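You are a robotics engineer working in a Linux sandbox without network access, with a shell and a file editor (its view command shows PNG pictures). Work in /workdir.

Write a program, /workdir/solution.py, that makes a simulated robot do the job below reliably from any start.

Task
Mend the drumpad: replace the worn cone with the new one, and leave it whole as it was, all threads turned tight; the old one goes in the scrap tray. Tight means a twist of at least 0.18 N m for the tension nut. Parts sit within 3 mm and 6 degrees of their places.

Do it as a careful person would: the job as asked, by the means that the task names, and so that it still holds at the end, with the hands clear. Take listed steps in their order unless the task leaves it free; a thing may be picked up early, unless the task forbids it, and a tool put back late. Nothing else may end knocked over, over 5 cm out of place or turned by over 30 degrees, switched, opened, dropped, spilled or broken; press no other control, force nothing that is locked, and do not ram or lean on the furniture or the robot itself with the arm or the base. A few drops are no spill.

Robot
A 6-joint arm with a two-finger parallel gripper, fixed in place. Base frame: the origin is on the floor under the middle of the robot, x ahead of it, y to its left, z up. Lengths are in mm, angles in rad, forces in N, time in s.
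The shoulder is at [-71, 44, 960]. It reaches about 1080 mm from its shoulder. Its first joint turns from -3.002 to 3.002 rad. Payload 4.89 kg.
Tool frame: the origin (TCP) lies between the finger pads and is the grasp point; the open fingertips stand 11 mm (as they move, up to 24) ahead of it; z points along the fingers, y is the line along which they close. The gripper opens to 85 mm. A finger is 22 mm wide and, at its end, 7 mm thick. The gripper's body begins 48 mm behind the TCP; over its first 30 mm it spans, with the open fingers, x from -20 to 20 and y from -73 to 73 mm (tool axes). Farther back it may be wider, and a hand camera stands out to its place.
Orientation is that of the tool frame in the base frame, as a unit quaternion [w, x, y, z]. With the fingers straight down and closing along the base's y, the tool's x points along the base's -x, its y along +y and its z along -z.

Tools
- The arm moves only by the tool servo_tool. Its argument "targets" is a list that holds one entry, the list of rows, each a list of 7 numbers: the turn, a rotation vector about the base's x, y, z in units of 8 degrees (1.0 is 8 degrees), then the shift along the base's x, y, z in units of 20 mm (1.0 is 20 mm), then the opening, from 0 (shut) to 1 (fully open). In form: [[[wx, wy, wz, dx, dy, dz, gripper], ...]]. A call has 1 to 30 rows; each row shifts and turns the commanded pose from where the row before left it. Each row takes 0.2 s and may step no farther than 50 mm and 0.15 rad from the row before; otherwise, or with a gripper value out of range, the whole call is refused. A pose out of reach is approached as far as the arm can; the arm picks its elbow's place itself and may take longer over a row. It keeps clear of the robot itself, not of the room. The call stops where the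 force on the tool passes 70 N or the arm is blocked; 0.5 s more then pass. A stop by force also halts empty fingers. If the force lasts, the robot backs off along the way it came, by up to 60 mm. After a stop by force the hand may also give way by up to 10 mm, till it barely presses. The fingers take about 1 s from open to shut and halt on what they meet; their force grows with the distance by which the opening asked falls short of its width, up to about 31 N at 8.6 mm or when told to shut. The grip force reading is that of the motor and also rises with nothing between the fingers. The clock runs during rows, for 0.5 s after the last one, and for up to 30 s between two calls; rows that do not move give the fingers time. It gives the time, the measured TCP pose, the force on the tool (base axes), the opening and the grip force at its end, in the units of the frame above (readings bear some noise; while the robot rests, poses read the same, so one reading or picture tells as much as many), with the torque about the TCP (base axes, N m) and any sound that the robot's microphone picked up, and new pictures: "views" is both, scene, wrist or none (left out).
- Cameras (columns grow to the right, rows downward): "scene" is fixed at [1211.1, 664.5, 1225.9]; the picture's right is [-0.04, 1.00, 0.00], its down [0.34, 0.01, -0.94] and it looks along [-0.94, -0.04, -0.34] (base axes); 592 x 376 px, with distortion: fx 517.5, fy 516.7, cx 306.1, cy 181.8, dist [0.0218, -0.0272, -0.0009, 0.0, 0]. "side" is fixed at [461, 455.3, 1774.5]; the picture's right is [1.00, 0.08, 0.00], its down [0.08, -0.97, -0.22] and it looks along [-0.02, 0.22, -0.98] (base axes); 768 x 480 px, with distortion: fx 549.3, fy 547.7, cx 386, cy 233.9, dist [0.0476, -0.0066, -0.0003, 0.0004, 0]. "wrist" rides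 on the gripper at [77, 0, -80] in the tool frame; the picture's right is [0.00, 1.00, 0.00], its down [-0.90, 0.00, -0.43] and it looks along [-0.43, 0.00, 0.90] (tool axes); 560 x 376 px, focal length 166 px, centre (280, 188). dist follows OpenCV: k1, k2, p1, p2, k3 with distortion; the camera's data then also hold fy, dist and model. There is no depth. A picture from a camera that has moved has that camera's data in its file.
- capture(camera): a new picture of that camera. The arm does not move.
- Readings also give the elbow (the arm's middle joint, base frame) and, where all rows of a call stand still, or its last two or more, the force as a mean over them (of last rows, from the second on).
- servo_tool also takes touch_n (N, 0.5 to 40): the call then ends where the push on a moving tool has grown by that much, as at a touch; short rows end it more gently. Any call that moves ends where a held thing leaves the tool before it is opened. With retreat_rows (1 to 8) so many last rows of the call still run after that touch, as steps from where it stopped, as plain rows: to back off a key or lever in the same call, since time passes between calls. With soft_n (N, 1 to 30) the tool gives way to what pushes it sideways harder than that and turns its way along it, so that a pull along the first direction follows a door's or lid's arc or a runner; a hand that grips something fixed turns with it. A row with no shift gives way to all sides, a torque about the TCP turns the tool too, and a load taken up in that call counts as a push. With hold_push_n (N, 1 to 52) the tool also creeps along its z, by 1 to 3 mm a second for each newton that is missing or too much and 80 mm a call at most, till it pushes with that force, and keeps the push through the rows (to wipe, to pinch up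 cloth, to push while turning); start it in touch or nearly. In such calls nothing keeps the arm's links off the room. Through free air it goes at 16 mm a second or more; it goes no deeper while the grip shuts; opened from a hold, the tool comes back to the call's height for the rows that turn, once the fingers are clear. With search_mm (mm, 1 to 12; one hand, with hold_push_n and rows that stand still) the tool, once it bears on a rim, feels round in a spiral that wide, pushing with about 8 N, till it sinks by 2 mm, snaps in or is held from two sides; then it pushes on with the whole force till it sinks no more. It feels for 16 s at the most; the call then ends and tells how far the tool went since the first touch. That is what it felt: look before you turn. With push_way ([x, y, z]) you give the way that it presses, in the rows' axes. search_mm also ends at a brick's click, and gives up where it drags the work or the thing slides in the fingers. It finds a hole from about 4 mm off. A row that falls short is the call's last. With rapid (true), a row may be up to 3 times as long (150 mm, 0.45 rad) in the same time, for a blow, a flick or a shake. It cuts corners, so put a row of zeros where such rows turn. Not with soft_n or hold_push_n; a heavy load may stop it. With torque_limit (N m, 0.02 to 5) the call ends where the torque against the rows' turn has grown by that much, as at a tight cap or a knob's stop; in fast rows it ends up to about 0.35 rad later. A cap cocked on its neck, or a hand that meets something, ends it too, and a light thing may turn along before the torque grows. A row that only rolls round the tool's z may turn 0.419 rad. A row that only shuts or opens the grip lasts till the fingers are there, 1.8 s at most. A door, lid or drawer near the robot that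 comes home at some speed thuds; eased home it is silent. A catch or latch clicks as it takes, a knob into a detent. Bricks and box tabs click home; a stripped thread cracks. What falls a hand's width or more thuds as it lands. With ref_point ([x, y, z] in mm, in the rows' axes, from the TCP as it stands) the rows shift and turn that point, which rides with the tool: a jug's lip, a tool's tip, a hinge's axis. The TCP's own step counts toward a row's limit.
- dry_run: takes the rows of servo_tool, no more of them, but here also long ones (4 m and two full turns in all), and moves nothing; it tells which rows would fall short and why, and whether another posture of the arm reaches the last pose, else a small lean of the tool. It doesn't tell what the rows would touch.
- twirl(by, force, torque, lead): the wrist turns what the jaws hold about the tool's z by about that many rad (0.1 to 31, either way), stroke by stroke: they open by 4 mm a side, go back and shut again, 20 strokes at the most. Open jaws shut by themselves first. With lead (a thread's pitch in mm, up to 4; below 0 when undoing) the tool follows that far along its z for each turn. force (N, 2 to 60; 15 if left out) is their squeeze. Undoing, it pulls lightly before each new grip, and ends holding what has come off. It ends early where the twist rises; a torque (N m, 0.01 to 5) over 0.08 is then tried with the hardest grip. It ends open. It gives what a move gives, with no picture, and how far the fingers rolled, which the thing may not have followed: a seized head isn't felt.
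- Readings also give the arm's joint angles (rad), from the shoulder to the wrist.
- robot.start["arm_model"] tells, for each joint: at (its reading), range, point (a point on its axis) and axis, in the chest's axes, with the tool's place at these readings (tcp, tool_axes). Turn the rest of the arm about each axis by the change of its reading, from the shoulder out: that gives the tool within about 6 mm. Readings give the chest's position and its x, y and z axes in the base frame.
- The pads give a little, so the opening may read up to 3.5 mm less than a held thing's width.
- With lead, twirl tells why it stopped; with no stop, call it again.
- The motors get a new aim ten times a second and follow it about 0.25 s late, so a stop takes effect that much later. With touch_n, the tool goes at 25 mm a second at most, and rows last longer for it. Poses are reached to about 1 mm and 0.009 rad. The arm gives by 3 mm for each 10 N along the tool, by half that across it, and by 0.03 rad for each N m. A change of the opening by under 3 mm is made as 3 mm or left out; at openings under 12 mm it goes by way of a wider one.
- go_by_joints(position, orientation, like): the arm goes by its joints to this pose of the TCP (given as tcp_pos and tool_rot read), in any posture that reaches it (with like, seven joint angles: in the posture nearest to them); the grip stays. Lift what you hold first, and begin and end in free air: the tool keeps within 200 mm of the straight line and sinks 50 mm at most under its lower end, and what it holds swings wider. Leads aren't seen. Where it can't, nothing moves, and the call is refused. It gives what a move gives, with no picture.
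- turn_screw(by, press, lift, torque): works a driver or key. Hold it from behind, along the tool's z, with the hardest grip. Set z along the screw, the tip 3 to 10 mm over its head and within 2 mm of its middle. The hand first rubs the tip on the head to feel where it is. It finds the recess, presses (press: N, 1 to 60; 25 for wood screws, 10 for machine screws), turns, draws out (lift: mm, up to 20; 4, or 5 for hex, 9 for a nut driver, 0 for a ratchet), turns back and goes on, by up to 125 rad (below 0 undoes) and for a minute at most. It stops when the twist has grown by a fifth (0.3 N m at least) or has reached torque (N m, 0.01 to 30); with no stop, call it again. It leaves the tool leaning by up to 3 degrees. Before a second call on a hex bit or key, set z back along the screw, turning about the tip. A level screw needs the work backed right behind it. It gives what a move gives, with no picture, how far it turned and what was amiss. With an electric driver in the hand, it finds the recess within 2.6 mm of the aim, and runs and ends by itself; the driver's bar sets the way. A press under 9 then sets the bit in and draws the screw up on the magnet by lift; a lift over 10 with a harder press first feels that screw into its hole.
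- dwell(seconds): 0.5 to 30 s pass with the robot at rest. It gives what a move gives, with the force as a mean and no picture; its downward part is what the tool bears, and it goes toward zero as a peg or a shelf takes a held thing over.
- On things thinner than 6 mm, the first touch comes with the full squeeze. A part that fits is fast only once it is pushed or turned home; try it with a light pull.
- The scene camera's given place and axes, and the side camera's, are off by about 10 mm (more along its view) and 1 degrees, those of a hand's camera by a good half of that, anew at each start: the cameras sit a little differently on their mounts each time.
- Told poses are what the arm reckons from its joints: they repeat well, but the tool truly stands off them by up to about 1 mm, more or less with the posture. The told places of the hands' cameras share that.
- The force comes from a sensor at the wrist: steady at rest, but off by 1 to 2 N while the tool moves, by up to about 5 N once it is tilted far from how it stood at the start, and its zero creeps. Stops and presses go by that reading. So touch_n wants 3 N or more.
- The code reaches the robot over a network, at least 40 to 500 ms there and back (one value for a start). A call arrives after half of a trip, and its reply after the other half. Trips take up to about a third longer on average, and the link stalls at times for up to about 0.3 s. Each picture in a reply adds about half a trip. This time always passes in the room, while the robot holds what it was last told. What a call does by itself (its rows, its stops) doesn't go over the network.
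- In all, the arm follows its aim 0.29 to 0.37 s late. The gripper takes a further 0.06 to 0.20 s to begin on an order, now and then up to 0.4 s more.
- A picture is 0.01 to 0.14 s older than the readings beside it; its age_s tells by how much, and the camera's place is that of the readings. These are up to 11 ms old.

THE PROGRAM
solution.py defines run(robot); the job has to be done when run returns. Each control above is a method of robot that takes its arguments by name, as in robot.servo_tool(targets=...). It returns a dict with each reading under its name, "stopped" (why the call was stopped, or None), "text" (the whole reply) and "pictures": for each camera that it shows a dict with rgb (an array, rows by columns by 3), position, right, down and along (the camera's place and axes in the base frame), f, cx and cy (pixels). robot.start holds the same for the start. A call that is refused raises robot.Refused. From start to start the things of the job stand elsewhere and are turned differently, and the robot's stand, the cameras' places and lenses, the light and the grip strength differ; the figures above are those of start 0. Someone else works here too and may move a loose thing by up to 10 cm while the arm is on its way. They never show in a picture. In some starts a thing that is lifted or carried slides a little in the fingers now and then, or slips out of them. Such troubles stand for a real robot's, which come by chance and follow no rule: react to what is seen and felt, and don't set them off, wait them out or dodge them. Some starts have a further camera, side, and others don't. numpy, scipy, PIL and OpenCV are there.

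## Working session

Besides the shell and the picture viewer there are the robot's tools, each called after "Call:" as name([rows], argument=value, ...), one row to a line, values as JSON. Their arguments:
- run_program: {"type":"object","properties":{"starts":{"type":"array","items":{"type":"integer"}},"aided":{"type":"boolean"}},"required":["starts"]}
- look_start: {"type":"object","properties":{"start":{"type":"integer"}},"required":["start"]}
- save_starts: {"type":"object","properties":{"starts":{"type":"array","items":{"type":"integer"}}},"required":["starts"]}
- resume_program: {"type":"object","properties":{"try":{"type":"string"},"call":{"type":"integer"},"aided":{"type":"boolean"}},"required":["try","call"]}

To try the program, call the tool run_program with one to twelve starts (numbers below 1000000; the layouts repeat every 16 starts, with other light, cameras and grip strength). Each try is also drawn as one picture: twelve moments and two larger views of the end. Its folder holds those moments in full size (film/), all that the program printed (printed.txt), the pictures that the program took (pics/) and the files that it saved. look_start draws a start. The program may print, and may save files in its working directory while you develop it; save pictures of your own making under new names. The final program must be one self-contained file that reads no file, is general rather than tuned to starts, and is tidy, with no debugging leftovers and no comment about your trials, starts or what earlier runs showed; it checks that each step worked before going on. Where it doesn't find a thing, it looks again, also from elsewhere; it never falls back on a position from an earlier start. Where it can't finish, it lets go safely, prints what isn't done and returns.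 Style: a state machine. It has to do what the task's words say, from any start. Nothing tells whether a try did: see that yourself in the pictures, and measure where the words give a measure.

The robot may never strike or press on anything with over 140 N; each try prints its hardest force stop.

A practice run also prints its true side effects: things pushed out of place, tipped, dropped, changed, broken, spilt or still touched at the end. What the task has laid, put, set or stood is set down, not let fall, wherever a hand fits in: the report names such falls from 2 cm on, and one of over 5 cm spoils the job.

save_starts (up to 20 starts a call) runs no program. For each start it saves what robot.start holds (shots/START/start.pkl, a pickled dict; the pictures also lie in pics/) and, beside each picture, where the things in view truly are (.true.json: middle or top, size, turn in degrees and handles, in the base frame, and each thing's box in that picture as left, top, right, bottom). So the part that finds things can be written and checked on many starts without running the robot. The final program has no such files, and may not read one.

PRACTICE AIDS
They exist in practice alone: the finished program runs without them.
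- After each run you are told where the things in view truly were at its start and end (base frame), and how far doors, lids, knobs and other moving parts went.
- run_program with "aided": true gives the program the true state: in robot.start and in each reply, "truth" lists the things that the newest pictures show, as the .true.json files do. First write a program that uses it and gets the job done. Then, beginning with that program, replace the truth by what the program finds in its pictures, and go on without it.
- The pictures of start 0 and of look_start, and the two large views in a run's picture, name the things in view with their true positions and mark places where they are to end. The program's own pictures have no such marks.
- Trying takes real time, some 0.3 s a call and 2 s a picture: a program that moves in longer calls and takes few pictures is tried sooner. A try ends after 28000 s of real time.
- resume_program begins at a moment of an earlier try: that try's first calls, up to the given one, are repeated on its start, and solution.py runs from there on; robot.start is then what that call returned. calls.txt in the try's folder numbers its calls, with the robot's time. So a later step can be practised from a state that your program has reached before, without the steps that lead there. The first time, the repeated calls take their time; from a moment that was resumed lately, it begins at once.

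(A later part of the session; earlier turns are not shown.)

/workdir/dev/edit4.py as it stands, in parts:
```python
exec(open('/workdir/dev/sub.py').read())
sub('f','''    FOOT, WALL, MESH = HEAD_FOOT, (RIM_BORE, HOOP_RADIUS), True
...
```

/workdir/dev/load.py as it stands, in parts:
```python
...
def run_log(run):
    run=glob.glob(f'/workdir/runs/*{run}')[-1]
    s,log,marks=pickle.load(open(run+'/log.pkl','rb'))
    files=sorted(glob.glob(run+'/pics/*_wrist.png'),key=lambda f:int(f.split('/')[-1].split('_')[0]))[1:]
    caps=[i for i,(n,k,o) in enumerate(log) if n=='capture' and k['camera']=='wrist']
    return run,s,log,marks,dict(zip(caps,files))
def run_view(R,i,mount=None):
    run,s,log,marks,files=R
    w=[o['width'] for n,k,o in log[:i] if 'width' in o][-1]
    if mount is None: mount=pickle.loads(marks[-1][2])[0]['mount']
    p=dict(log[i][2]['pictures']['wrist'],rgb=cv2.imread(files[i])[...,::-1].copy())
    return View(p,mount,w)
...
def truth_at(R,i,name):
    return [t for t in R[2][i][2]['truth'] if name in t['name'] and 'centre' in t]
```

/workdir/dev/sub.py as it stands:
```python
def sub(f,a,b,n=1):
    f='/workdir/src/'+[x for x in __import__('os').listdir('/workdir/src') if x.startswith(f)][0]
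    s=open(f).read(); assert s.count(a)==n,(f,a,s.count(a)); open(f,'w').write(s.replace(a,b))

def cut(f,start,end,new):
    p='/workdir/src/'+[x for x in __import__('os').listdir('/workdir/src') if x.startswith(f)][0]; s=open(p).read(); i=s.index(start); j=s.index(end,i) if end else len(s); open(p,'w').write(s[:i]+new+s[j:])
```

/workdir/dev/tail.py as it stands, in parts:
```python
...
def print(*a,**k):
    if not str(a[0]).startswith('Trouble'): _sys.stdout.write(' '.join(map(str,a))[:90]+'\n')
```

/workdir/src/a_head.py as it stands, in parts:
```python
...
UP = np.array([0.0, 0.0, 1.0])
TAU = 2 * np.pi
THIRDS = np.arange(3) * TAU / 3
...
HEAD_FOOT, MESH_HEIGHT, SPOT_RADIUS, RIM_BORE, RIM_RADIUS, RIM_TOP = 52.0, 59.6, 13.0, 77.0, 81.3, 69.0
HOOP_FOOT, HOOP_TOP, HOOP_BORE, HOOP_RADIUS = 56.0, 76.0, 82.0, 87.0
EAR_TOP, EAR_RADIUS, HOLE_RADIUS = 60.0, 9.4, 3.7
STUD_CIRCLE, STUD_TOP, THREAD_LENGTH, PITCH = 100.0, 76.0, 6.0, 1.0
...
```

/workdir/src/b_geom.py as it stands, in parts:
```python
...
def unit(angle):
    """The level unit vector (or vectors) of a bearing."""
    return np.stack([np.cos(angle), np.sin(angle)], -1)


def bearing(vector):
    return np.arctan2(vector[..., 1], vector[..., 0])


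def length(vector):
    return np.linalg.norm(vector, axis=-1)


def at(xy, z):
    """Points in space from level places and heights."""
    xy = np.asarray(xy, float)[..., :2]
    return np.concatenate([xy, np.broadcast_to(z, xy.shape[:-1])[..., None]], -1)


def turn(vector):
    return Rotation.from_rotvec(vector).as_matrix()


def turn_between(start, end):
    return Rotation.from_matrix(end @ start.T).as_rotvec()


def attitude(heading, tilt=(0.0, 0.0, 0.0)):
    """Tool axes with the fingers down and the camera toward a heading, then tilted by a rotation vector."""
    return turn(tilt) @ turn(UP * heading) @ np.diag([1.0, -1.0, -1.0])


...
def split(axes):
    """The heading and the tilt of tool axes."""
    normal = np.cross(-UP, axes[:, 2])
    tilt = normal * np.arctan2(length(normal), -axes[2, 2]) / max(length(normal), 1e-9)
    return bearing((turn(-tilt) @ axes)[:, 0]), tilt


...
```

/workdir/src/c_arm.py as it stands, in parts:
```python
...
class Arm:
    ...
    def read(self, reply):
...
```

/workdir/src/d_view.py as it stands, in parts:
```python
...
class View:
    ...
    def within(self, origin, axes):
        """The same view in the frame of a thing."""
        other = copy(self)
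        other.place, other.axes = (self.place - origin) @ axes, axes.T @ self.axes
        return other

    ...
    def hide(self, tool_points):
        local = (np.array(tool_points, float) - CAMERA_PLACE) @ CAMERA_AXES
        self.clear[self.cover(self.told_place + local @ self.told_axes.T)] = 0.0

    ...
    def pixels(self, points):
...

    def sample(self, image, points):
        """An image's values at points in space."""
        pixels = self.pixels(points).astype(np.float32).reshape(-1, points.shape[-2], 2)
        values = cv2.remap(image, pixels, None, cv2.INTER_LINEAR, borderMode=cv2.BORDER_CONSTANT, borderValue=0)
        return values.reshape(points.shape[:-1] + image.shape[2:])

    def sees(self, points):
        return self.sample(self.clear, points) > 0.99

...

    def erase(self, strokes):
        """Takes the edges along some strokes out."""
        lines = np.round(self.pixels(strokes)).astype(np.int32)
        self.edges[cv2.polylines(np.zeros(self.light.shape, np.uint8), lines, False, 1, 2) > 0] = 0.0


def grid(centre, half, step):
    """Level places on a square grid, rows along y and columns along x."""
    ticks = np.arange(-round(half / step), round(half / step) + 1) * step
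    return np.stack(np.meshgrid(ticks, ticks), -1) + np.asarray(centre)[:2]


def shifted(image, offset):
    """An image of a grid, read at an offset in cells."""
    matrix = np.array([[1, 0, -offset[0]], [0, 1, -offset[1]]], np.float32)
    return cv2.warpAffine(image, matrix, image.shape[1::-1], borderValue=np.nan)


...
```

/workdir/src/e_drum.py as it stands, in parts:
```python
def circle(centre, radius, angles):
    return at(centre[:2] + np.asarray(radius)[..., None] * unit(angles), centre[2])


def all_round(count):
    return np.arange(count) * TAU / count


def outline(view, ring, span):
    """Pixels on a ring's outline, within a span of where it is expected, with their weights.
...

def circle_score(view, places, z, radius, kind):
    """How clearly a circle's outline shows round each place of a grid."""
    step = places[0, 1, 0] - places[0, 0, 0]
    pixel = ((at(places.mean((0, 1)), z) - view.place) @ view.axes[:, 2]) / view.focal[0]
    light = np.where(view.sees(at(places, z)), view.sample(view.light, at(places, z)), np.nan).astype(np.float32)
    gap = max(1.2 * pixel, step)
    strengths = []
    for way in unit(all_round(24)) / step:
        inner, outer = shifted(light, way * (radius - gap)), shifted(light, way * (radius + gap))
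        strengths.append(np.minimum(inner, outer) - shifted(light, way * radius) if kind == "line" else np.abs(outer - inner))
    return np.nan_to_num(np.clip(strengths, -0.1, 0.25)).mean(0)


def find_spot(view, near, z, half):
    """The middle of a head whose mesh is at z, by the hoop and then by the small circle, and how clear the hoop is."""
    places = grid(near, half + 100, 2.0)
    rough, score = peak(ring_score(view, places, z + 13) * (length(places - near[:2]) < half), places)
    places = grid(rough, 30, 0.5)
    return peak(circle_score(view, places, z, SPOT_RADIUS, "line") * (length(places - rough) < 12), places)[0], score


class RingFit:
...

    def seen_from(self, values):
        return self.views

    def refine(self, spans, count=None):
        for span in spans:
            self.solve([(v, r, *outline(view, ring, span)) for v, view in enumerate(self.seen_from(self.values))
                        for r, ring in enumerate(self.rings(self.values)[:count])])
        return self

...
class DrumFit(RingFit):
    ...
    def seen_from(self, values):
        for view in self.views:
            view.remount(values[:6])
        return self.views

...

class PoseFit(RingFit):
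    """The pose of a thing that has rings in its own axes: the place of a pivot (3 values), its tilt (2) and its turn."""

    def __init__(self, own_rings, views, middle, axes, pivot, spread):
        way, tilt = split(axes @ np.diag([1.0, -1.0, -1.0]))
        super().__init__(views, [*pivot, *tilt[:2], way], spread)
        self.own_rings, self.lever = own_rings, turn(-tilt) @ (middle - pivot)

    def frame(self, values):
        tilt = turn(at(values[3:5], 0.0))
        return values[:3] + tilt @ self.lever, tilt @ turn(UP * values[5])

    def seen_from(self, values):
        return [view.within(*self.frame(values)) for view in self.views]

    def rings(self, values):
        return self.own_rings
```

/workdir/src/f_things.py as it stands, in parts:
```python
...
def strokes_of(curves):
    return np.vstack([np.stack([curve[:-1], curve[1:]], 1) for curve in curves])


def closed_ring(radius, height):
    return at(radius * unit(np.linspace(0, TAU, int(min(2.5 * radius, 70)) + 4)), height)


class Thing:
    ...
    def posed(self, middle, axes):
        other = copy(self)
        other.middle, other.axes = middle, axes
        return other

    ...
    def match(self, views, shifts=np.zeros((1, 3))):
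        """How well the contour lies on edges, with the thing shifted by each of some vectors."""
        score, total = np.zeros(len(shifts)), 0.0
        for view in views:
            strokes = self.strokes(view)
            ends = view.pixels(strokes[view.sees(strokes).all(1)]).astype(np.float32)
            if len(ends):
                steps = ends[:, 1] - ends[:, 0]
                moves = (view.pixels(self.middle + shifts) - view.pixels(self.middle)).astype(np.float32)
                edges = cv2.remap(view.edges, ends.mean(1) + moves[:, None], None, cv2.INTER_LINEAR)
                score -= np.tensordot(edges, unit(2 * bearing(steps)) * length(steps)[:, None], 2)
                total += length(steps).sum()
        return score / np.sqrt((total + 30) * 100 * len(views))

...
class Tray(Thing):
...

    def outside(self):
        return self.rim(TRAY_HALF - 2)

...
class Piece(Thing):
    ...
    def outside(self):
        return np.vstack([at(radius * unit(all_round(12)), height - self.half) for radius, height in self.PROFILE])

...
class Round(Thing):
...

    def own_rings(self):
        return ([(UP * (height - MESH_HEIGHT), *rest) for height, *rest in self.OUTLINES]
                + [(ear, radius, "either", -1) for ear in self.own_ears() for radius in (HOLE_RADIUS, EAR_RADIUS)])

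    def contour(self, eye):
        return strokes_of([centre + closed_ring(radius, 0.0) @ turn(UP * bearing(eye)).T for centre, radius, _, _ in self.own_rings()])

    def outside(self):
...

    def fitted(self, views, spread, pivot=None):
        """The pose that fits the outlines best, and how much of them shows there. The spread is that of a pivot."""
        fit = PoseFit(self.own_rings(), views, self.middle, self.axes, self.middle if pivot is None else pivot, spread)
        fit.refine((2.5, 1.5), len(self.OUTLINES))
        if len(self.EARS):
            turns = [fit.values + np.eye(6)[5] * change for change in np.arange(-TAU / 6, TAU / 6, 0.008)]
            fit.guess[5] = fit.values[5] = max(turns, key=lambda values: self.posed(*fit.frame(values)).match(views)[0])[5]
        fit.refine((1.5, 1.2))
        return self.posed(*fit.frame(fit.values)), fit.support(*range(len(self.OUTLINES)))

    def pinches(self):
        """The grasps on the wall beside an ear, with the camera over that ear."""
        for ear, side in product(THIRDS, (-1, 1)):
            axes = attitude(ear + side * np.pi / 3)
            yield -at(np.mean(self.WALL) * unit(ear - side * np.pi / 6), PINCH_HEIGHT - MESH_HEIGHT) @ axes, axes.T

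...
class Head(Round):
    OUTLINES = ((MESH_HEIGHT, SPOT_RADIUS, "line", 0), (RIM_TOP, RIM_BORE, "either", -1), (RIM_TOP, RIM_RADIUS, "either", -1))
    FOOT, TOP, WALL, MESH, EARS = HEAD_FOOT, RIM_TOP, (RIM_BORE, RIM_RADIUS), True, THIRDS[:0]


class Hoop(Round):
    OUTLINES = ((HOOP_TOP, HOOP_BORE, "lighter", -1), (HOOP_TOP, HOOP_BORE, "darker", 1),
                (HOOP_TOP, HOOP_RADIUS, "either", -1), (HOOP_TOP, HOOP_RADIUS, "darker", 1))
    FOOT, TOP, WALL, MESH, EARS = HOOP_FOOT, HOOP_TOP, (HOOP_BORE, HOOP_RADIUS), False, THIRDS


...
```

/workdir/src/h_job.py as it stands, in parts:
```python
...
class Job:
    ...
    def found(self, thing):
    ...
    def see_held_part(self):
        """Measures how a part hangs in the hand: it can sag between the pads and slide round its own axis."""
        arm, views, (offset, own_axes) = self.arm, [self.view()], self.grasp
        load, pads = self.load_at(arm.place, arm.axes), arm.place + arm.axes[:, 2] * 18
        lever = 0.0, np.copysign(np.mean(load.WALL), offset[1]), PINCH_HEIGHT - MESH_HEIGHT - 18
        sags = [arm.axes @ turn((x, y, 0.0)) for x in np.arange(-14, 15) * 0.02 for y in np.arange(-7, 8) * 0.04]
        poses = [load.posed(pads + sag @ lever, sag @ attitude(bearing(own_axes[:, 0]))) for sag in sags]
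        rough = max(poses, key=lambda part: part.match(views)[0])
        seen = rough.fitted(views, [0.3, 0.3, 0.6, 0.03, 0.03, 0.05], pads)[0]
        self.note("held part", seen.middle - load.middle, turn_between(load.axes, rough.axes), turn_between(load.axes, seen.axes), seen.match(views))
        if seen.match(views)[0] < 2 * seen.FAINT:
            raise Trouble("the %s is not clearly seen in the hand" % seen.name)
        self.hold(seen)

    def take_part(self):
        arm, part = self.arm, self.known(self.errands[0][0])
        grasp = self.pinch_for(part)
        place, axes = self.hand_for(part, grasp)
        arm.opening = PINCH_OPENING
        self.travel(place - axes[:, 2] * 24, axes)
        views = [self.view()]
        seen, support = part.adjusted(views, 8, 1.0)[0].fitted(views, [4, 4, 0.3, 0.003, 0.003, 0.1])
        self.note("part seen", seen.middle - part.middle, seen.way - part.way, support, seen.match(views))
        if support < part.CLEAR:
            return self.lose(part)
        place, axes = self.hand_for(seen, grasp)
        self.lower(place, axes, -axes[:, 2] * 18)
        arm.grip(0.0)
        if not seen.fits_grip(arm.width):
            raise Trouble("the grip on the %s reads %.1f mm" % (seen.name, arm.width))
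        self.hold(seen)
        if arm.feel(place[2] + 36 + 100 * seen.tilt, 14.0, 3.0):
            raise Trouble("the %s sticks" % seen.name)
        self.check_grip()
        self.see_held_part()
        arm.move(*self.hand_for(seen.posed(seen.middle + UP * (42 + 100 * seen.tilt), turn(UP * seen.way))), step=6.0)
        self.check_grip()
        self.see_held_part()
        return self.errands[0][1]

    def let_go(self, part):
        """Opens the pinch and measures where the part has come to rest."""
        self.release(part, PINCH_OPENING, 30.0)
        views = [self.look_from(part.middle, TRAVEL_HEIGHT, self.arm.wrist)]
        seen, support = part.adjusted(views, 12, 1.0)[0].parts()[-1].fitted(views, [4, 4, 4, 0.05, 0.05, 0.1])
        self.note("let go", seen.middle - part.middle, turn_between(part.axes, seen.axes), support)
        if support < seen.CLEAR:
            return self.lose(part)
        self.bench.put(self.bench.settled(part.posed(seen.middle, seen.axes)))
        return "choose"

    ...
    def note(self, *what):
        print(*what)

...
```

```bash
cd /workdir && cat > dev/edit5.py <<'E'
exec(open('/workdir/dev/sub.py').read())
sub('d','''    def erase(self, strokes):''','''    def on_edges(self, ends):
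        """How well strokes lie along edges, from -1 to 1. Their ends are pixels, in rows of strokes."""
        edges = cv2.remap(self.edges, ends.mean(2).astype(np.float32), None, cv2.INTER_LINEAR)
        return -np.sum(edges * unit(2 * bearing(ends[:, :, 1] - ends[:, :, 0])), axis=-1)

    def light_at(self, points):
        """The light at points in space, nan where they aren't seen."""
        return self.sample(np.where(self.clear > 0, self.light, np.nan).astype(np.float32), points, np.nan)

    def erase(self, strokes):''')
sub('d','def sample(self, image, points):','def sample(self, image, points, beyond=0.0):')
sub('d','borderValue=0)','borderValue=beyond)')
sub('d','light = np.where(view.sees(at(places, z)), view.sample(view.light, at(places, z)), np.nan).astype(np.float32)','light = view.light_at(at(places, z))')
cut('e','def circle_score','def find_spot','''def contrast(kind, inner, middle, outer):
    """How much the light across an outline looks like a kind of outline."""
    step = np.minimum(inner, outer) - middle if kind == "line" else outer - inner
    return np.nan_to_num(np.clip({"darker": -step, "either": np.abs(step)}.get(kind, step), -0.1, 0.22))


def circle_score(view, places, z, radius, kind, least_gap=0.0):
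    """How clearly a circle's outline shows round each place of a grid."""
    step = places[0, 1, 0] - places[0, 0, 0]
    gap = max(1.2 * ((at(places.mean((0, 1)), z) - view.place) @ view.axes[:, 2]) / view.focal[0], step, least_gap)
    light = view.light_at(at(places, z))
    return sum(contrast(kind, *(shifted(light, way * (radius + k * gap)) for k in (-1, 0, 1))) for way in unit(all_round(24)) / step) / 24


''')
cut('e','class PoseFit(RingFit)','    def seen_from(self, values):\n        return [view.within','''class PoseFit(RingFit):
    """The pose of a thing that has rings round its own axis: the place of a pivot (3 values) and its tilt (2)."""

    def __init__(self, own_rings, views, middle, axes, pivot, spread):
        tilt = split(axes @ np.diag([1.0, -1.0, -1.0]))[1]
        super().__init__(views, [*pivot, *tilt[:2]], spread)
        self.own_rings, self.lever, self.level_axes = own_rings, turn(-tilt) @ (middle - pivot), turn(-tilt) @ axes

    def frame(self, values):
        tilt = turn(at(values[3:], 0.0))
        return values[:3] + tilt @ self.lever, tilt @ self.level_axes

''')
cut('f','    def own_rings','    def outside(self):\n        mesh','''    def own_rings(self):
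        return [(UP * (height - MESH_HEIGHT), *rest) for height, *rest in self.OUTLINES]

    def contour(self, eye):
        return strokes_of([centre + closed_ring(radius, 0.0) for centre, radius, _, _ in self.own_rings()])

''')
cut('f','    def fitted(self, views, spread, pivot','    def pinches','''    def outline_scores(self, views, middles, axes, width=1.3):
        """How clearly the outlines show, some pixels wide, at each of many poses near this one."""
        scores = np.zeros(len(middles))
        for view, (centre, radius, kind, side) in product(views, self.own_rings()):
            eye, angles = (view.place - self.middle) @ self.axes - centre, all_round(48 if radius > 40 else 20)
            angles = angles[side * (unit(angles) @ eye[:2] - radius) >= 0]
            if len(angles):
                own = circle(centre, radius + np.array([[-1], [0], [1]]) * width * length(eye) / view.focal[0], angles)
                scores += contrast(kind, *(view.light_at(middles[:, None] + points @ axes.swapaxes(1, 2)) for points in own)).sum(1)
        return scores

    def fitted(self, views, spread, pivot=None):
        """The pose that fits the outlines best, and how much of them shows there. The spread is that of a pivot."""
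        fit = PoseFit(self.own_rings(), views, self.middle, self.axes, self.middle if pivot is None else pivot, spread).refine((2.5, 1.5, 1.2))
        return self.posed(*fit.frame(fit.values)), fit.support(*range(len(self.OUTLINES)))

    def with_ears(self, views):
        """The same pose, turned about its axis to where the ears show that the wall doesn't hide."""
        if not len(self.EARS):
            return self
        turns, scores = all_round(1800) - TAU / 6, 0.0
        ears = at(STUD_CIRCLE * unit(turns), EAR_TOP - MESH_HEIGHT)
        strokes = ears[:, None, None] + strokes_of([closed_ring(HOLE_RADIUS, 0.0), closed_ring(EAR_RADIUS, 0.0)])
        for view in (view.within(self.middle, self.axes) for view in views):
            in_sight = np.sum((ears - view.place)[:, :2] * unit(turns), axis=1) < view.place[2] / 2
            scores += (view.on_edges(view.pixels(strokes)).sum(1) * in_sight).reshape(3, -1).sum(0)
        expected = np.abs(turns[:600]) < 0.06
        return self.posed(self.middle, self.axes @ turn(UP * turns[np.argmax(scores * (1 + 0.4 * expected))]))

    def closed_in_on(self, views, middle):
        """The pose near a middle that shows best, by drawing poses at random round the best ones so far."""
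        chance, best, spread = np.random.default_rng(0), np.array([[*middle, 0.0, 0.0]]), np.array([*[self.SLACK] * 3, 0.25, 0.25])
        for narrow in 0.7 ** np.arange(9):
            values = chance.choice(best, 1500) + chance.normal(size=(1500, 5)) * spread * narrow
            middles, axes = values[:, :3], turn(at(values[:, 3:], 0.0)) @ turn(UP * self.way)
            order = np.argsort(-self.posed(middle, self.axes).outline_scores(views, middles, axes, 1.3 + 1.5 * narrow))
            best = values[order[:30]]
        return self.posed(middles[order[0]], axes[order[0]])

    def recognised(self, views, place, half):
        """The pose near a place that fits best, flat or leaning, with its score."""
        height, radius, gap, step = self.DARK_RING
        places, levels = grid(place, half + radius + 8, step), place[2] + np.arange(4, 100, 8)
        scores = np.array([sum(circle_score(view, places, z + height - MESH_HEIGHT, radius, "line", gap) for view in views) for z in levels])
        scores *= length(places - place[:2]) < half
        peaks = np.argwhere(scores == ndimage.maximum_filter(scores, (5, 15, 15)))
        middles = [at(places[row, column], levels[level]) for level, row, column in peaks[np.argsort(-scores[tuple(peaks.T)])[:3]]]
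        part, support = max((self.closed_in_on(views, middle).fitted(views, [4, 4, 4, 0.05, 0.05]) for middle in middles), key=lambda found: found[1])
        return part.with_ears(views), support

''')
sub('f','''(RIM_BORE, RIM_RADIUS), True, THIRDS[:0]''','''(RIM_BORE, RIM_RADIUS), True, THIRDS[:0]
    DARK_RING, SLACK = (MESH_HEIGHT, SPOT_RADIUS, 0.0, 1.0), 3.0''')
sub('f','''(HOOP_BORE, HOOP_RADIUS), False, THIRDS''','''(HOOP_BORE, HOOP_RADIUS), False, THIRDS
    DARK_RING, SLACK = (HOOP_TOP - 3, 84.5, 9.0, 2.0), 10.0''')
cut('h','        sags = [arm.axes @ turn((x, y, 0.0))','        self.note("held part"','''        sags = arm.axes @ turn(at(grid((0, 0), 0.3, 0.0075).reshape(-1, 2), 0.0))
        middles, axes = pads + sags @ lever, sags @ attitude(bearing(own_axes[:, 0]))
        best = np.argmax(load.outline_scores(views, middles, axes))
        rough = load.posed(middles[best], axes[best])
        seen, support = rough.fitted(views, [0.3, 0.3, 0.6, 0.02, 0.02], pads)
        seen = seen.with_ears(views)
''')
sub('h','turn_between(load.axes, seen.axes), seen.match(views))\n        if seen.match(views)[0] < 2 * seen.FAINT:','turn_between(load.axes, seen.axes), support)\n        if support < seen.CLEAR / 2:')
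sub('h','[4, 4, 0.3, 0.003, 0.003, 0.1])','[4, 4, 0.3, 0.003, 0.003])')
sub('h','''[4, 4, 4, 0.05, 0.05, 0.1])
''','''[4, 4, 4, 0.05, 0.05])
        seen = seen.with_ears(views)
''')
sub('f','''                steps = ends[:, 1] - ends[:, 0]
''','''                steps = ends[:, 1] - ends[:, 0]
''')
E
python dev/edit5.py; cat > dev/r10.py <<'E'
exec(open('/workdir/dev/load.py').read())
from multiprocessing import Pool
import re
def cases():
    out=[]
    for run,first in (('019_start109',170),('019_start109',515),('019_start114',390),('019_start118',432),('019_start118',278),('019_start112',171),('018_start98',143),('018_start104',144),('019_start110',148)):
        R=run_log(run); d=pickle.loads(R[3][-1][2])[0]; caps=[i for i in R[4] if i>=first][:5]
        if '112' in run: caps=[175,180]
        for name in ('head','hoop'):
            if '112' in run and name=='hoop': continue
            out.append((run,caps[:2],name,d['mount'],d['bench'][2]['table'],200))
            if len(caps)==5 and '019' in run: out.append((run,caps[2:],name,d['mount'],d['bench'][2]['table'],15))
    return out
def one(c):
    run,caps,name,mount,table,half=c; R=run_log(run); views=[run_view(R,i,mount) for i in caps]; t=[t for i in caps for t in truth_at(R,i,name)][0]; t0=time.time()
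    tc=np.array(t['centre'],float)+UP*(table-740); place=at(tc[:2]+((60,-50) if half>20 else (0,0)),table)
    if name=='hoop': place[:2]-=11.2*unit(np.radians(t['yaw'])+np.pi/2)
    s,sup=(Head if name=='head' else Hoop)(place+UP*80,np.eye(3)).recognised(views,place,half)
    e=s.middle+s.axes@((11.2,0,6.4) if name=='hoop' else (0,0,.9))-tc
    if name=='hoop': e=min((s.middle+s.axes@turn(UP*k)@(11.2,0,6.4)-tc for k in THIRDS),key=length)
    return f"{run[-3:]} {name} {len(views)}v t{t['tilt']:2d} err {length(e):.1f} tilt {np.degrees(s.tilt)-t['tilt']:.1f} sup {sup:.2f} {time.time()-t0:.0f}s"
if __name__=='__main__':
    with Pool(2) as P: o=P.map(one,cases())
    for a,b in zip(o[::2],o[1::2]+['']): print(a,' | ',b)
E
OMP_NUM_THREADS=1 python dev/r10.py
```

```text
109 head 2v t 3 err 1.4 tilt -2.0 sup 2.39 3s  |  109 head 3v t 3 err 1.3 tilt -0.7 sup 2.19 2s
109 hoop 2v t 3 err 11.3 tilt 8.5 sup 0.95 2s  |  109 hoop 3v t 3 err 7.8 tilt 2.2 sup 0.96 2s
109 head 2v t27 err 1.4 tilt -0.6 sup 1.66 3s  |  109 head 3v t27 err 1.7 tilt -0.5 sup 2.03 2s
109 hoop 2v t27 err 1.0 tilt -0.6 sup 1.07 2s  |  109 hoop 3v t27 err 5.8 tilt -2.2 sup 0.86 2s
114 head 2v t 0 err 1.6 tilt 0.7 sup 1.93 3s  |  114 head 3v t 0 err 1.4 tilt 0.4 sup 2.11 2s
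114 hoop 2v t 9 err 1.4 tilt -0.0 sup 1.51 2s  |  114 hoop 3v t 9 err 1.3 tilt -0.3 sup 1.65 2s
118 head 2v t20 err 1.2 tilt -1.4 sup 1.98 3s  |  118 head 3v t20 err 0.8 tilt -0.4 sup 2.16 2s
118 hoop 2v t20 err 2.1 tilt 3.0 sup 0.89 2s  |  118 hoop 3v t20 err 0.9 tilt 0.2 sup 1.51 2s
118 head 2v t 0 err 1.3 tilt 0.6 sup 2.58 3s  |  118 head 3v t 0 err 1.4 tilt 0.0 sup 2.66 2s
118 hoop 2v t 0 err 1.6 tilt 2.3 sup 1.17 2s  |  118 hoop 3v t 0 err 5.4 tilt 6.4 sup 1.07 2s
112 head 2v t 3 err 1.6 tilt -0.2 sup 1.55 3s  |  t98 head 2v t 0 err 1.0 tilt 0.5 sup 2.08 3s
t98 hoop 2v t 0 err 0.5 tilt 0.4 sup 1.42 2s  |  104 head 2v t 0 err 1.8 tilt 1.4 sup 1.95 3s
104 hoop 2v t 8 err 1.2 tilt -0.5 sup 1.21 2s  |  110 head 2v t 0 err 2.0 tilt 0.4 sup 1.72 3s
110 head 3v t 0 err 1.7 tilt 0.2 sup 2.02 2s  |  110 hoop 2v t 0 err 3.4 tilt 3.9 sup 0.91 2s
110 hoop 3v t 0 err 1.7 tilt 0.2 sup 1.25 2s  |  
```

```bash
cd /workdir; ls; ls dev src; wc -l src/*.py; ls tries 2>/dev/null | tail -20
```

```text
dev
overview.py
pics
runs
shots
solution.py
src
src_v2
start0
v
dev:
build.py
calls.py
collect.py
e1.py
e2.py
e3.py
e4.py
e5.py
e6.py
e7.py
edit1.py
edit2.py
edit3.py
edit4.py
edit5.py
fits.pkl
lib.py
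load.py
mk8.py
mont.py
n.py
plan.py
poses.pkl
q.py
r1.py
r10.py
r2.py
r3.py
r4.py
r5.py
r6.py
r7.py
r8.py
r9.py
rings.pkl
src_v1
sub.py
t1.py
t10.py
t2.py
t3.py
t4.py
t5.py
t6.py
t7.py
t8.py
t9.py
tail.py
x_cycle.py
x_drop.py
x_evidence.py

src:
a_head.py
b_geom.py
c_arm.py
d_view.py
e_drum.py
f_things.py
g_bench.py
h_job.py
   41 src/a_head.py
   53 src/b_geom.py
  172 src/c_arm.py
  130 src/d_view.py
  157 src/e_drum.py
  295 src/f_things.py
  198 src/g_bench.py
  792 src/h_job.py
 1838 total
```

```bash
cd /workdir; cat src/a_head.py src/b_*.py src/c_*.py
```

```text
"""Mends a mesh drumpad: takes it apart, swaps the worn cone for the new one and builds it up again.

Lengths are in mm and angles in rad. Heights of the parts count from the table top, with the drum whole.
"""
from contextlib import suppress
from copy import copy
from functools import cached_property
from itertools import cycle, product

import cv2
import numpy as np
from scipy import ndimage
from scipy.optimize import least_squares
from scipy.spatial.distance import cdist
from scipy.spatial.transform import Rotation

UP = np.array([0.0, 0.0, 1.0])
TAU = 2 * np.pi
THIRDS = np.arange(3) * TAU / 3

CAMERA_PLACE = np.array([77.0, 0.0, -80.0])
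CAMERA_AXES = np.array([[0.0, 1.0, 0.0], [-0.903, 0.0, -0.43], [-0.43, 0.0, 0.903]]).T

USUAL_TABLE = 740.0
SHELL_RADIUS, SHELL_TOP, SHELL_FLOOR, CUP_FLOOR, CUP_TOP = 76.0, 59.0, 3.0, 21.0, 31.0
HEAD_FOOT, MESH_HEIGHT, SPOT_RADIUS, RIM_BORE, RIM_RADIUS, RIM_TOP = 52.0, 59.6, 13.0, 77.0, 81.3, 69.0
HOOP_FOOT, HOOP_TOP, HOOP_BORE, HOOP_RADIUS = 56.0, 76.0, 82.0, 87.0
EAR_TOP, EAR_RADIUS, HOLE_RADIUS = 60.0, 9.4, 3.7
STUD_CIRCLE, STUD_TOP, THREAD_LENGTH, PITCH = 100.0, 76.0, 6.0, 1.0
NUT_RADIUS, NUT_LENGTH, NUT_TOP = 12.8, 35.0, 95.0
TRAY_HALF, TRAY_TOP, TRAY_FLOOR = 50.0, 30.0, 4.0
LEAFLET_LEAN, LEAFLET_TOP = 0.505, 270.0

CARRY_HEIGHT, TRAVEL_HEIGHT, SEARCH_HEIGHT, SAFE_HEIGHT = 80.0, 150.0, 240.0, 340.0
TURNING_HEIGHT, TURNING_OPENING = 104.0, 40.0
PINCH_HEIGHT, PINCH_OPENING = 84.2, 30.0
TIGHT = 0.27
FAINT_EDGE = 0.022
MOST_TROUBLES, MOST_STEPS = 16, 400

NUTS = ("first nut", "second nut", "third nut")

# ---------------------------------------------------------------- geometry

def wrap(angle, period=TAU):
    return (angle + period / 2) % period - period / 2


def unit(angle):
    """The level unit vector (or vectors) of a bearing."""
    return np.stack([np.cos(angle), np.sin(angle)], -1)


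def bearing(vector):
    return np.arctan2(vector[..., 1], vector[..., 0])


def length(vector):
    return np.linalg.norm(vector, axis=-1)


def at(xy, z):
    """Points in space from level places and heights."""
    xy = np.asarray(xy, float)[..., :2]
    return np.concatenate([xy, np.broadcast_to(z, xy.shape[:-1])[..., None]], -1)


def turn(vector):
    return Rotation.from_rotvec(vector).as_matrix()


def turn_between(start, end):
    return Rotation.from_matrix(end @ start.T).as_rotvec()


def attitude(heading, tilt=(0.0, 0.0, 0.0)):
    """Tool axes with the fingers down and the camera toward a heading, then tilted by a rotation vector."""
    return turn(tilt) @ turn(UP * heading) @ np.diag([1.0, -1.0, -1.0])


def leaning(heading, lean):
    """Tool axes with the fingers leaning away from the camera's side, their pads still upright."""
    return attitude(heading, at(unit(heading + np.pi / 2), 0.0) * lean)


def split(axes):
    """The heading and the tilt of tool axes."""
    normal = np.cross(-UP, axes[:, 2])
    tilt = normal * np.arctan2(length(normal), -axes[2, 2]) / max(length(normal), 1e-9)
    return bearing((turn(-tilt) @ axes)[:, 0]), tilt


def lean_of(axes):
    return np.arctan2(-axes[2, 0], -axes[2, 2])

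# ---------------------------------------------------------------- the arm

class Trouble(Exception):
    """A step did not work."""


class Arm:
    """Moves the tool to absolute poses and keeps track of the pose that the robot aims at."""

    WRIST_LIMIT, STAND_RADIUS = 2.95, 470.0

    def __init__(self, robot):
        self.robot = robot
        self.read(robot.start)
        self.aim, self.aim_axes = self.place.copy(), self.axes.copy()
        self.opening = self.width
        model = robot.start["arm_model"]
        joints = np.array(model["point"]) + robot.start["chest position"]
        across = np.array(model["axis"][1])
        self.base, self.shoulder_z = joints[0, :2], joints[1, 2]
        self.span = length(np.cross(joints[3] - joints[1], across)) + length(np.cross(joints[4] - joints[3], across))
        self.side_step = abs((joints[5] - joints[0]) @ across)
        self.wrist_step = abs((joints[6] - joints[5]) @ model["axis"][5])
        self.hand_length = abs((np.array(model["tcp"]) - model["point"][5]) @ model["axis"][6])

    def read(self, reply):
        w, x, y, z = reply["tool_rot"]
        self.reply = reply
        self.place = np.array(reply["tcp_pos"], float)
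        self.axes = Rotation.from_quat([x, y, z, w]).as_matrix()
        self.twist = float(np.array(reply["wrist_torque"]) @ -UP)
        self.width = reply["width"]
        self.squeeze = reply["finger_force"]
        self.wrist = reply["joint angles"][-1]
        self.stopped = reply["stopped"]

    def holds(self):
        return self.width > 3 and self.squeeze > 2

    def wrist_frame(self, place, axes):
        """The middle of the wrist at a pose, the bearing of the arm's plane and the axis of the last joint but one."""
        wrist = place - self.hand_length * axes[:, 2]
        offset = wrist[:2] - self.base
        swing = bearing(offset) - np.arcsin(self.side_step / max(length(offset), self.side_step + 1.0))
        slope = np.arctan2(axes[:2, 2] @ unit(swing), -axes[2, 2])
        return wrist, swing, at(np.cos(slope) * unit(swing), np.sin(slope))

    def housings(self, place, axes):
        """The middles of the wrist's three housings, the one at the forearm last."""
        wrist, swing, outward = self.wrist_frame(place, axes)
        inner = wrist - self.wrist_step * outward
        return np.array([wrist, inner, inner - self.side_step * at(unit(swing + np.pi / 2), 0.0)])

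    def reach_left(self, place, axes):
        return self.span - length(self.housings(place, axes)[2] - at(self.base, self.shoulder_z))

    def wrist_for(self, place, axes):
        inward = -self.wrist_frame(place, axes)[2]
        return np.arctan2(-inward @ axes[:, 1], inward @ axes[:, 0])

    def reaches(self, place, axes, rise):
        """Whether the arm can come down to a pose from some way above it."""
        off_stand = length(self.wrist_frame(place, axes)[0][:2] - self.base) > self.STAND_RADIUS
        return (off_stand and abs(self.wrist_for(place, axes)) < self.WRIST_LIMIT
                and min(self.reach_left(place, axes), self.reach_left(place + UP * rise, axes)) > 4.5)

    def homeward(self, xy):
        """The heading at which the last joint stands in the middle of its range."""
        return self.wrist_frame(at(xy, 0.0), attitude(0.0))[1] + np.pi

    def heading_for(self, xy, wrist):
        return self.homeward(xy) - wrist

    def within_reach(self, place, axes, spare=6.0):
        """A place, drawn toward the base as far as the arm needs."""
        place = np.array(place, float)
        for _ in range(60):
            if self.reach_left(place, axes) >= spare:
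                break
            place[:2] += 4.0 * unit(bearing(self.base - place[:2]))
        return place

    def row(self, shift=(0.0, 0.0, 0.0), spin=(0.0, 0.0, 0.0)):
        return [*(np.asarray(spin) / np.radians(8.0)), *(np.asarray(shift) / 20.0), min(self.opening / 85.0, 1.0)]

    def send(self, rows, **options):
        """Runs rows and says whether all of them ran."""
        for first in range(0, len(rows), 30):
            part = np.array(rows[first:first + 30], float)
            self.read(self.robot.servo_tool(targets=[part.tolist()], **options))
            for row in part:
                self.aim = self.aim + row[3:6] * 20.0
                self.aim_axes = turn(row[:3] * np.radians(8.0)) @ self.aim_axes
            astray = length(self.place - self.aim) > 12 or length(turn_between(self.axes, self.aim_axes)) > 0.1
            if self.stopped or astray or "out of reach" in self.reply["text"]:
                self.aim, self.aim_axes = self.place.copy(), self.axes.copy()
                return False
        return True

    def rows_through(self, poses):
        rows, place, axes = [], self.aim, self.aim_axes
        for next_place, next_axes in poses:
            rows.append(self.row(next_place - place, turn_between(axes, next_axes)))
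            place, axes = next_place, next_axes
        return rows

    def line(self, start, goal, step, pivot=(0.0, 0.0, 0.0)):
        """Poses that take a point of the tool along a straight line, turning the way that the last joint allows."""
        (heading, tilt), (goal_heading, goal_tilt) = split(start[1]), split(goal[1])
        about = wrap(self.homeward(goal[0]) - self.homeward(start[0])) - (self.wrist_for(*goal) - self.wrist_for(*start))
        sweep = about + wrap(goal_heading - heading - about)
        first, last = start[0] + start[1] @ pivot, goal[0] + goal[1] @ pivot
        way = length(last - first) + abs(sweep) * length(np.asarray(pivot))
        count = int(np.ceil(max(way / step, (abs(sweep) + length(goal_tilt - tilt)) / 0.14, 1) - 1e-6))
        parts = np.arange(1, count + 1) / count
        turned = [attitude(heading + sweep * part, tilt + (goal_tilt - tilt) * part) for part in parts]
        return [(first + (last - first) * part - axes @ pivot, axes) for part, axes in zip(parts, turned)]

    def trust_reading(self):
        """Pulls the aim toward the measured pose; right only while the tool touches nothing."""
        miss, twist = self.place - self.aim, turn_between(self.aim_axes, self.axes)
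        self.aim = self.aim + miss * np.where(np.abs(miss) > 1.2, 0.9, 0.4)
        self.aim_axes = turn(twist * np.where(np.abs(twist) > 0.012, 0.9, 0.3)) @ self.aim_axes

    def follow(self, poses):
        """A move through free air."""
        if not self.send(self.rows_through(poses)):
            raise Trouble("a move ended early: %s" % (self.stopped or "out of reach"))
        self.trust_reading()

    def move(self, place, axes=None, step=35.0):
        goal = np.asarray(place, float), self.aim_axes if axes is None else axes
        self.follow(self.line((self.aim, self.aim_axes), goal, step))

    def settle(self, place, axes, tolerance=0.5):
        """A move that is repeated until the measured pose agrees."""
        for _ in range(4):
            if length((self.place - place) * (1, 1, 0.4)) < tolerance and length(turn_between(self.axes, axes)) < 0.01:
                return
            self.move(place, axes)

    def swing(self, place, axes):
        """A move along an arc round the base, which keeps the arm off the robot's stand."""
        poses = self.line((self.aim, self.aim_axes), (place, axes), 30.0)
        start, goal = self.aim[:2] - self.base, place[:2] - self.base
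        parts = np.arange(1, len(poses) + 1) / len(poses)
        radii = length(start) + (length(goal) - length(start)) * parts
        arc = self.base + radii[:, None] * unit(bearing(start) + wrap(bearing(goal) - bearing(start)) * parts)
        self.follow([(at(xy, pose[0][2]), pose[1]) for xy, pose in zip(arc, poses)])

    def feel(self, z, force=4.0, step=1.5, along=UP):
        """A slow move up or down along a line; says whether it ended at a touch."""
        count = int(np.ceil(max(abs(z - self.aim[2]) / step, 1)))
        return not self.send([self.row(along / along[2] * (z - self.aim[2]) / count)] * count, touch_n=force)

    def roll(self, angle, rise=0.0, pace=0.41, first=(), **options):
        """Turns the hand about the upright through the TCP, clockwise from above, after some first rows."""
        pace = pace if length(split(self.aim_axes)[1]) < 0.03 else min(pace, 0.145)
        count = int(np.ceil(max(abs(angle) / pace, 1)))
        return self.send([*first] + [self.row(UP * rise / count, -UP * angle / count)] * count, **options)

    def grip_row(self, opening):
        self.opening = opening
        return self.row()

    def grip(self, opening):
        self.send([self.grip_row(opening)])

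    def rest(self):
        """Stands still for a steady reading."""
        self.send([self.row()] * 2)
```

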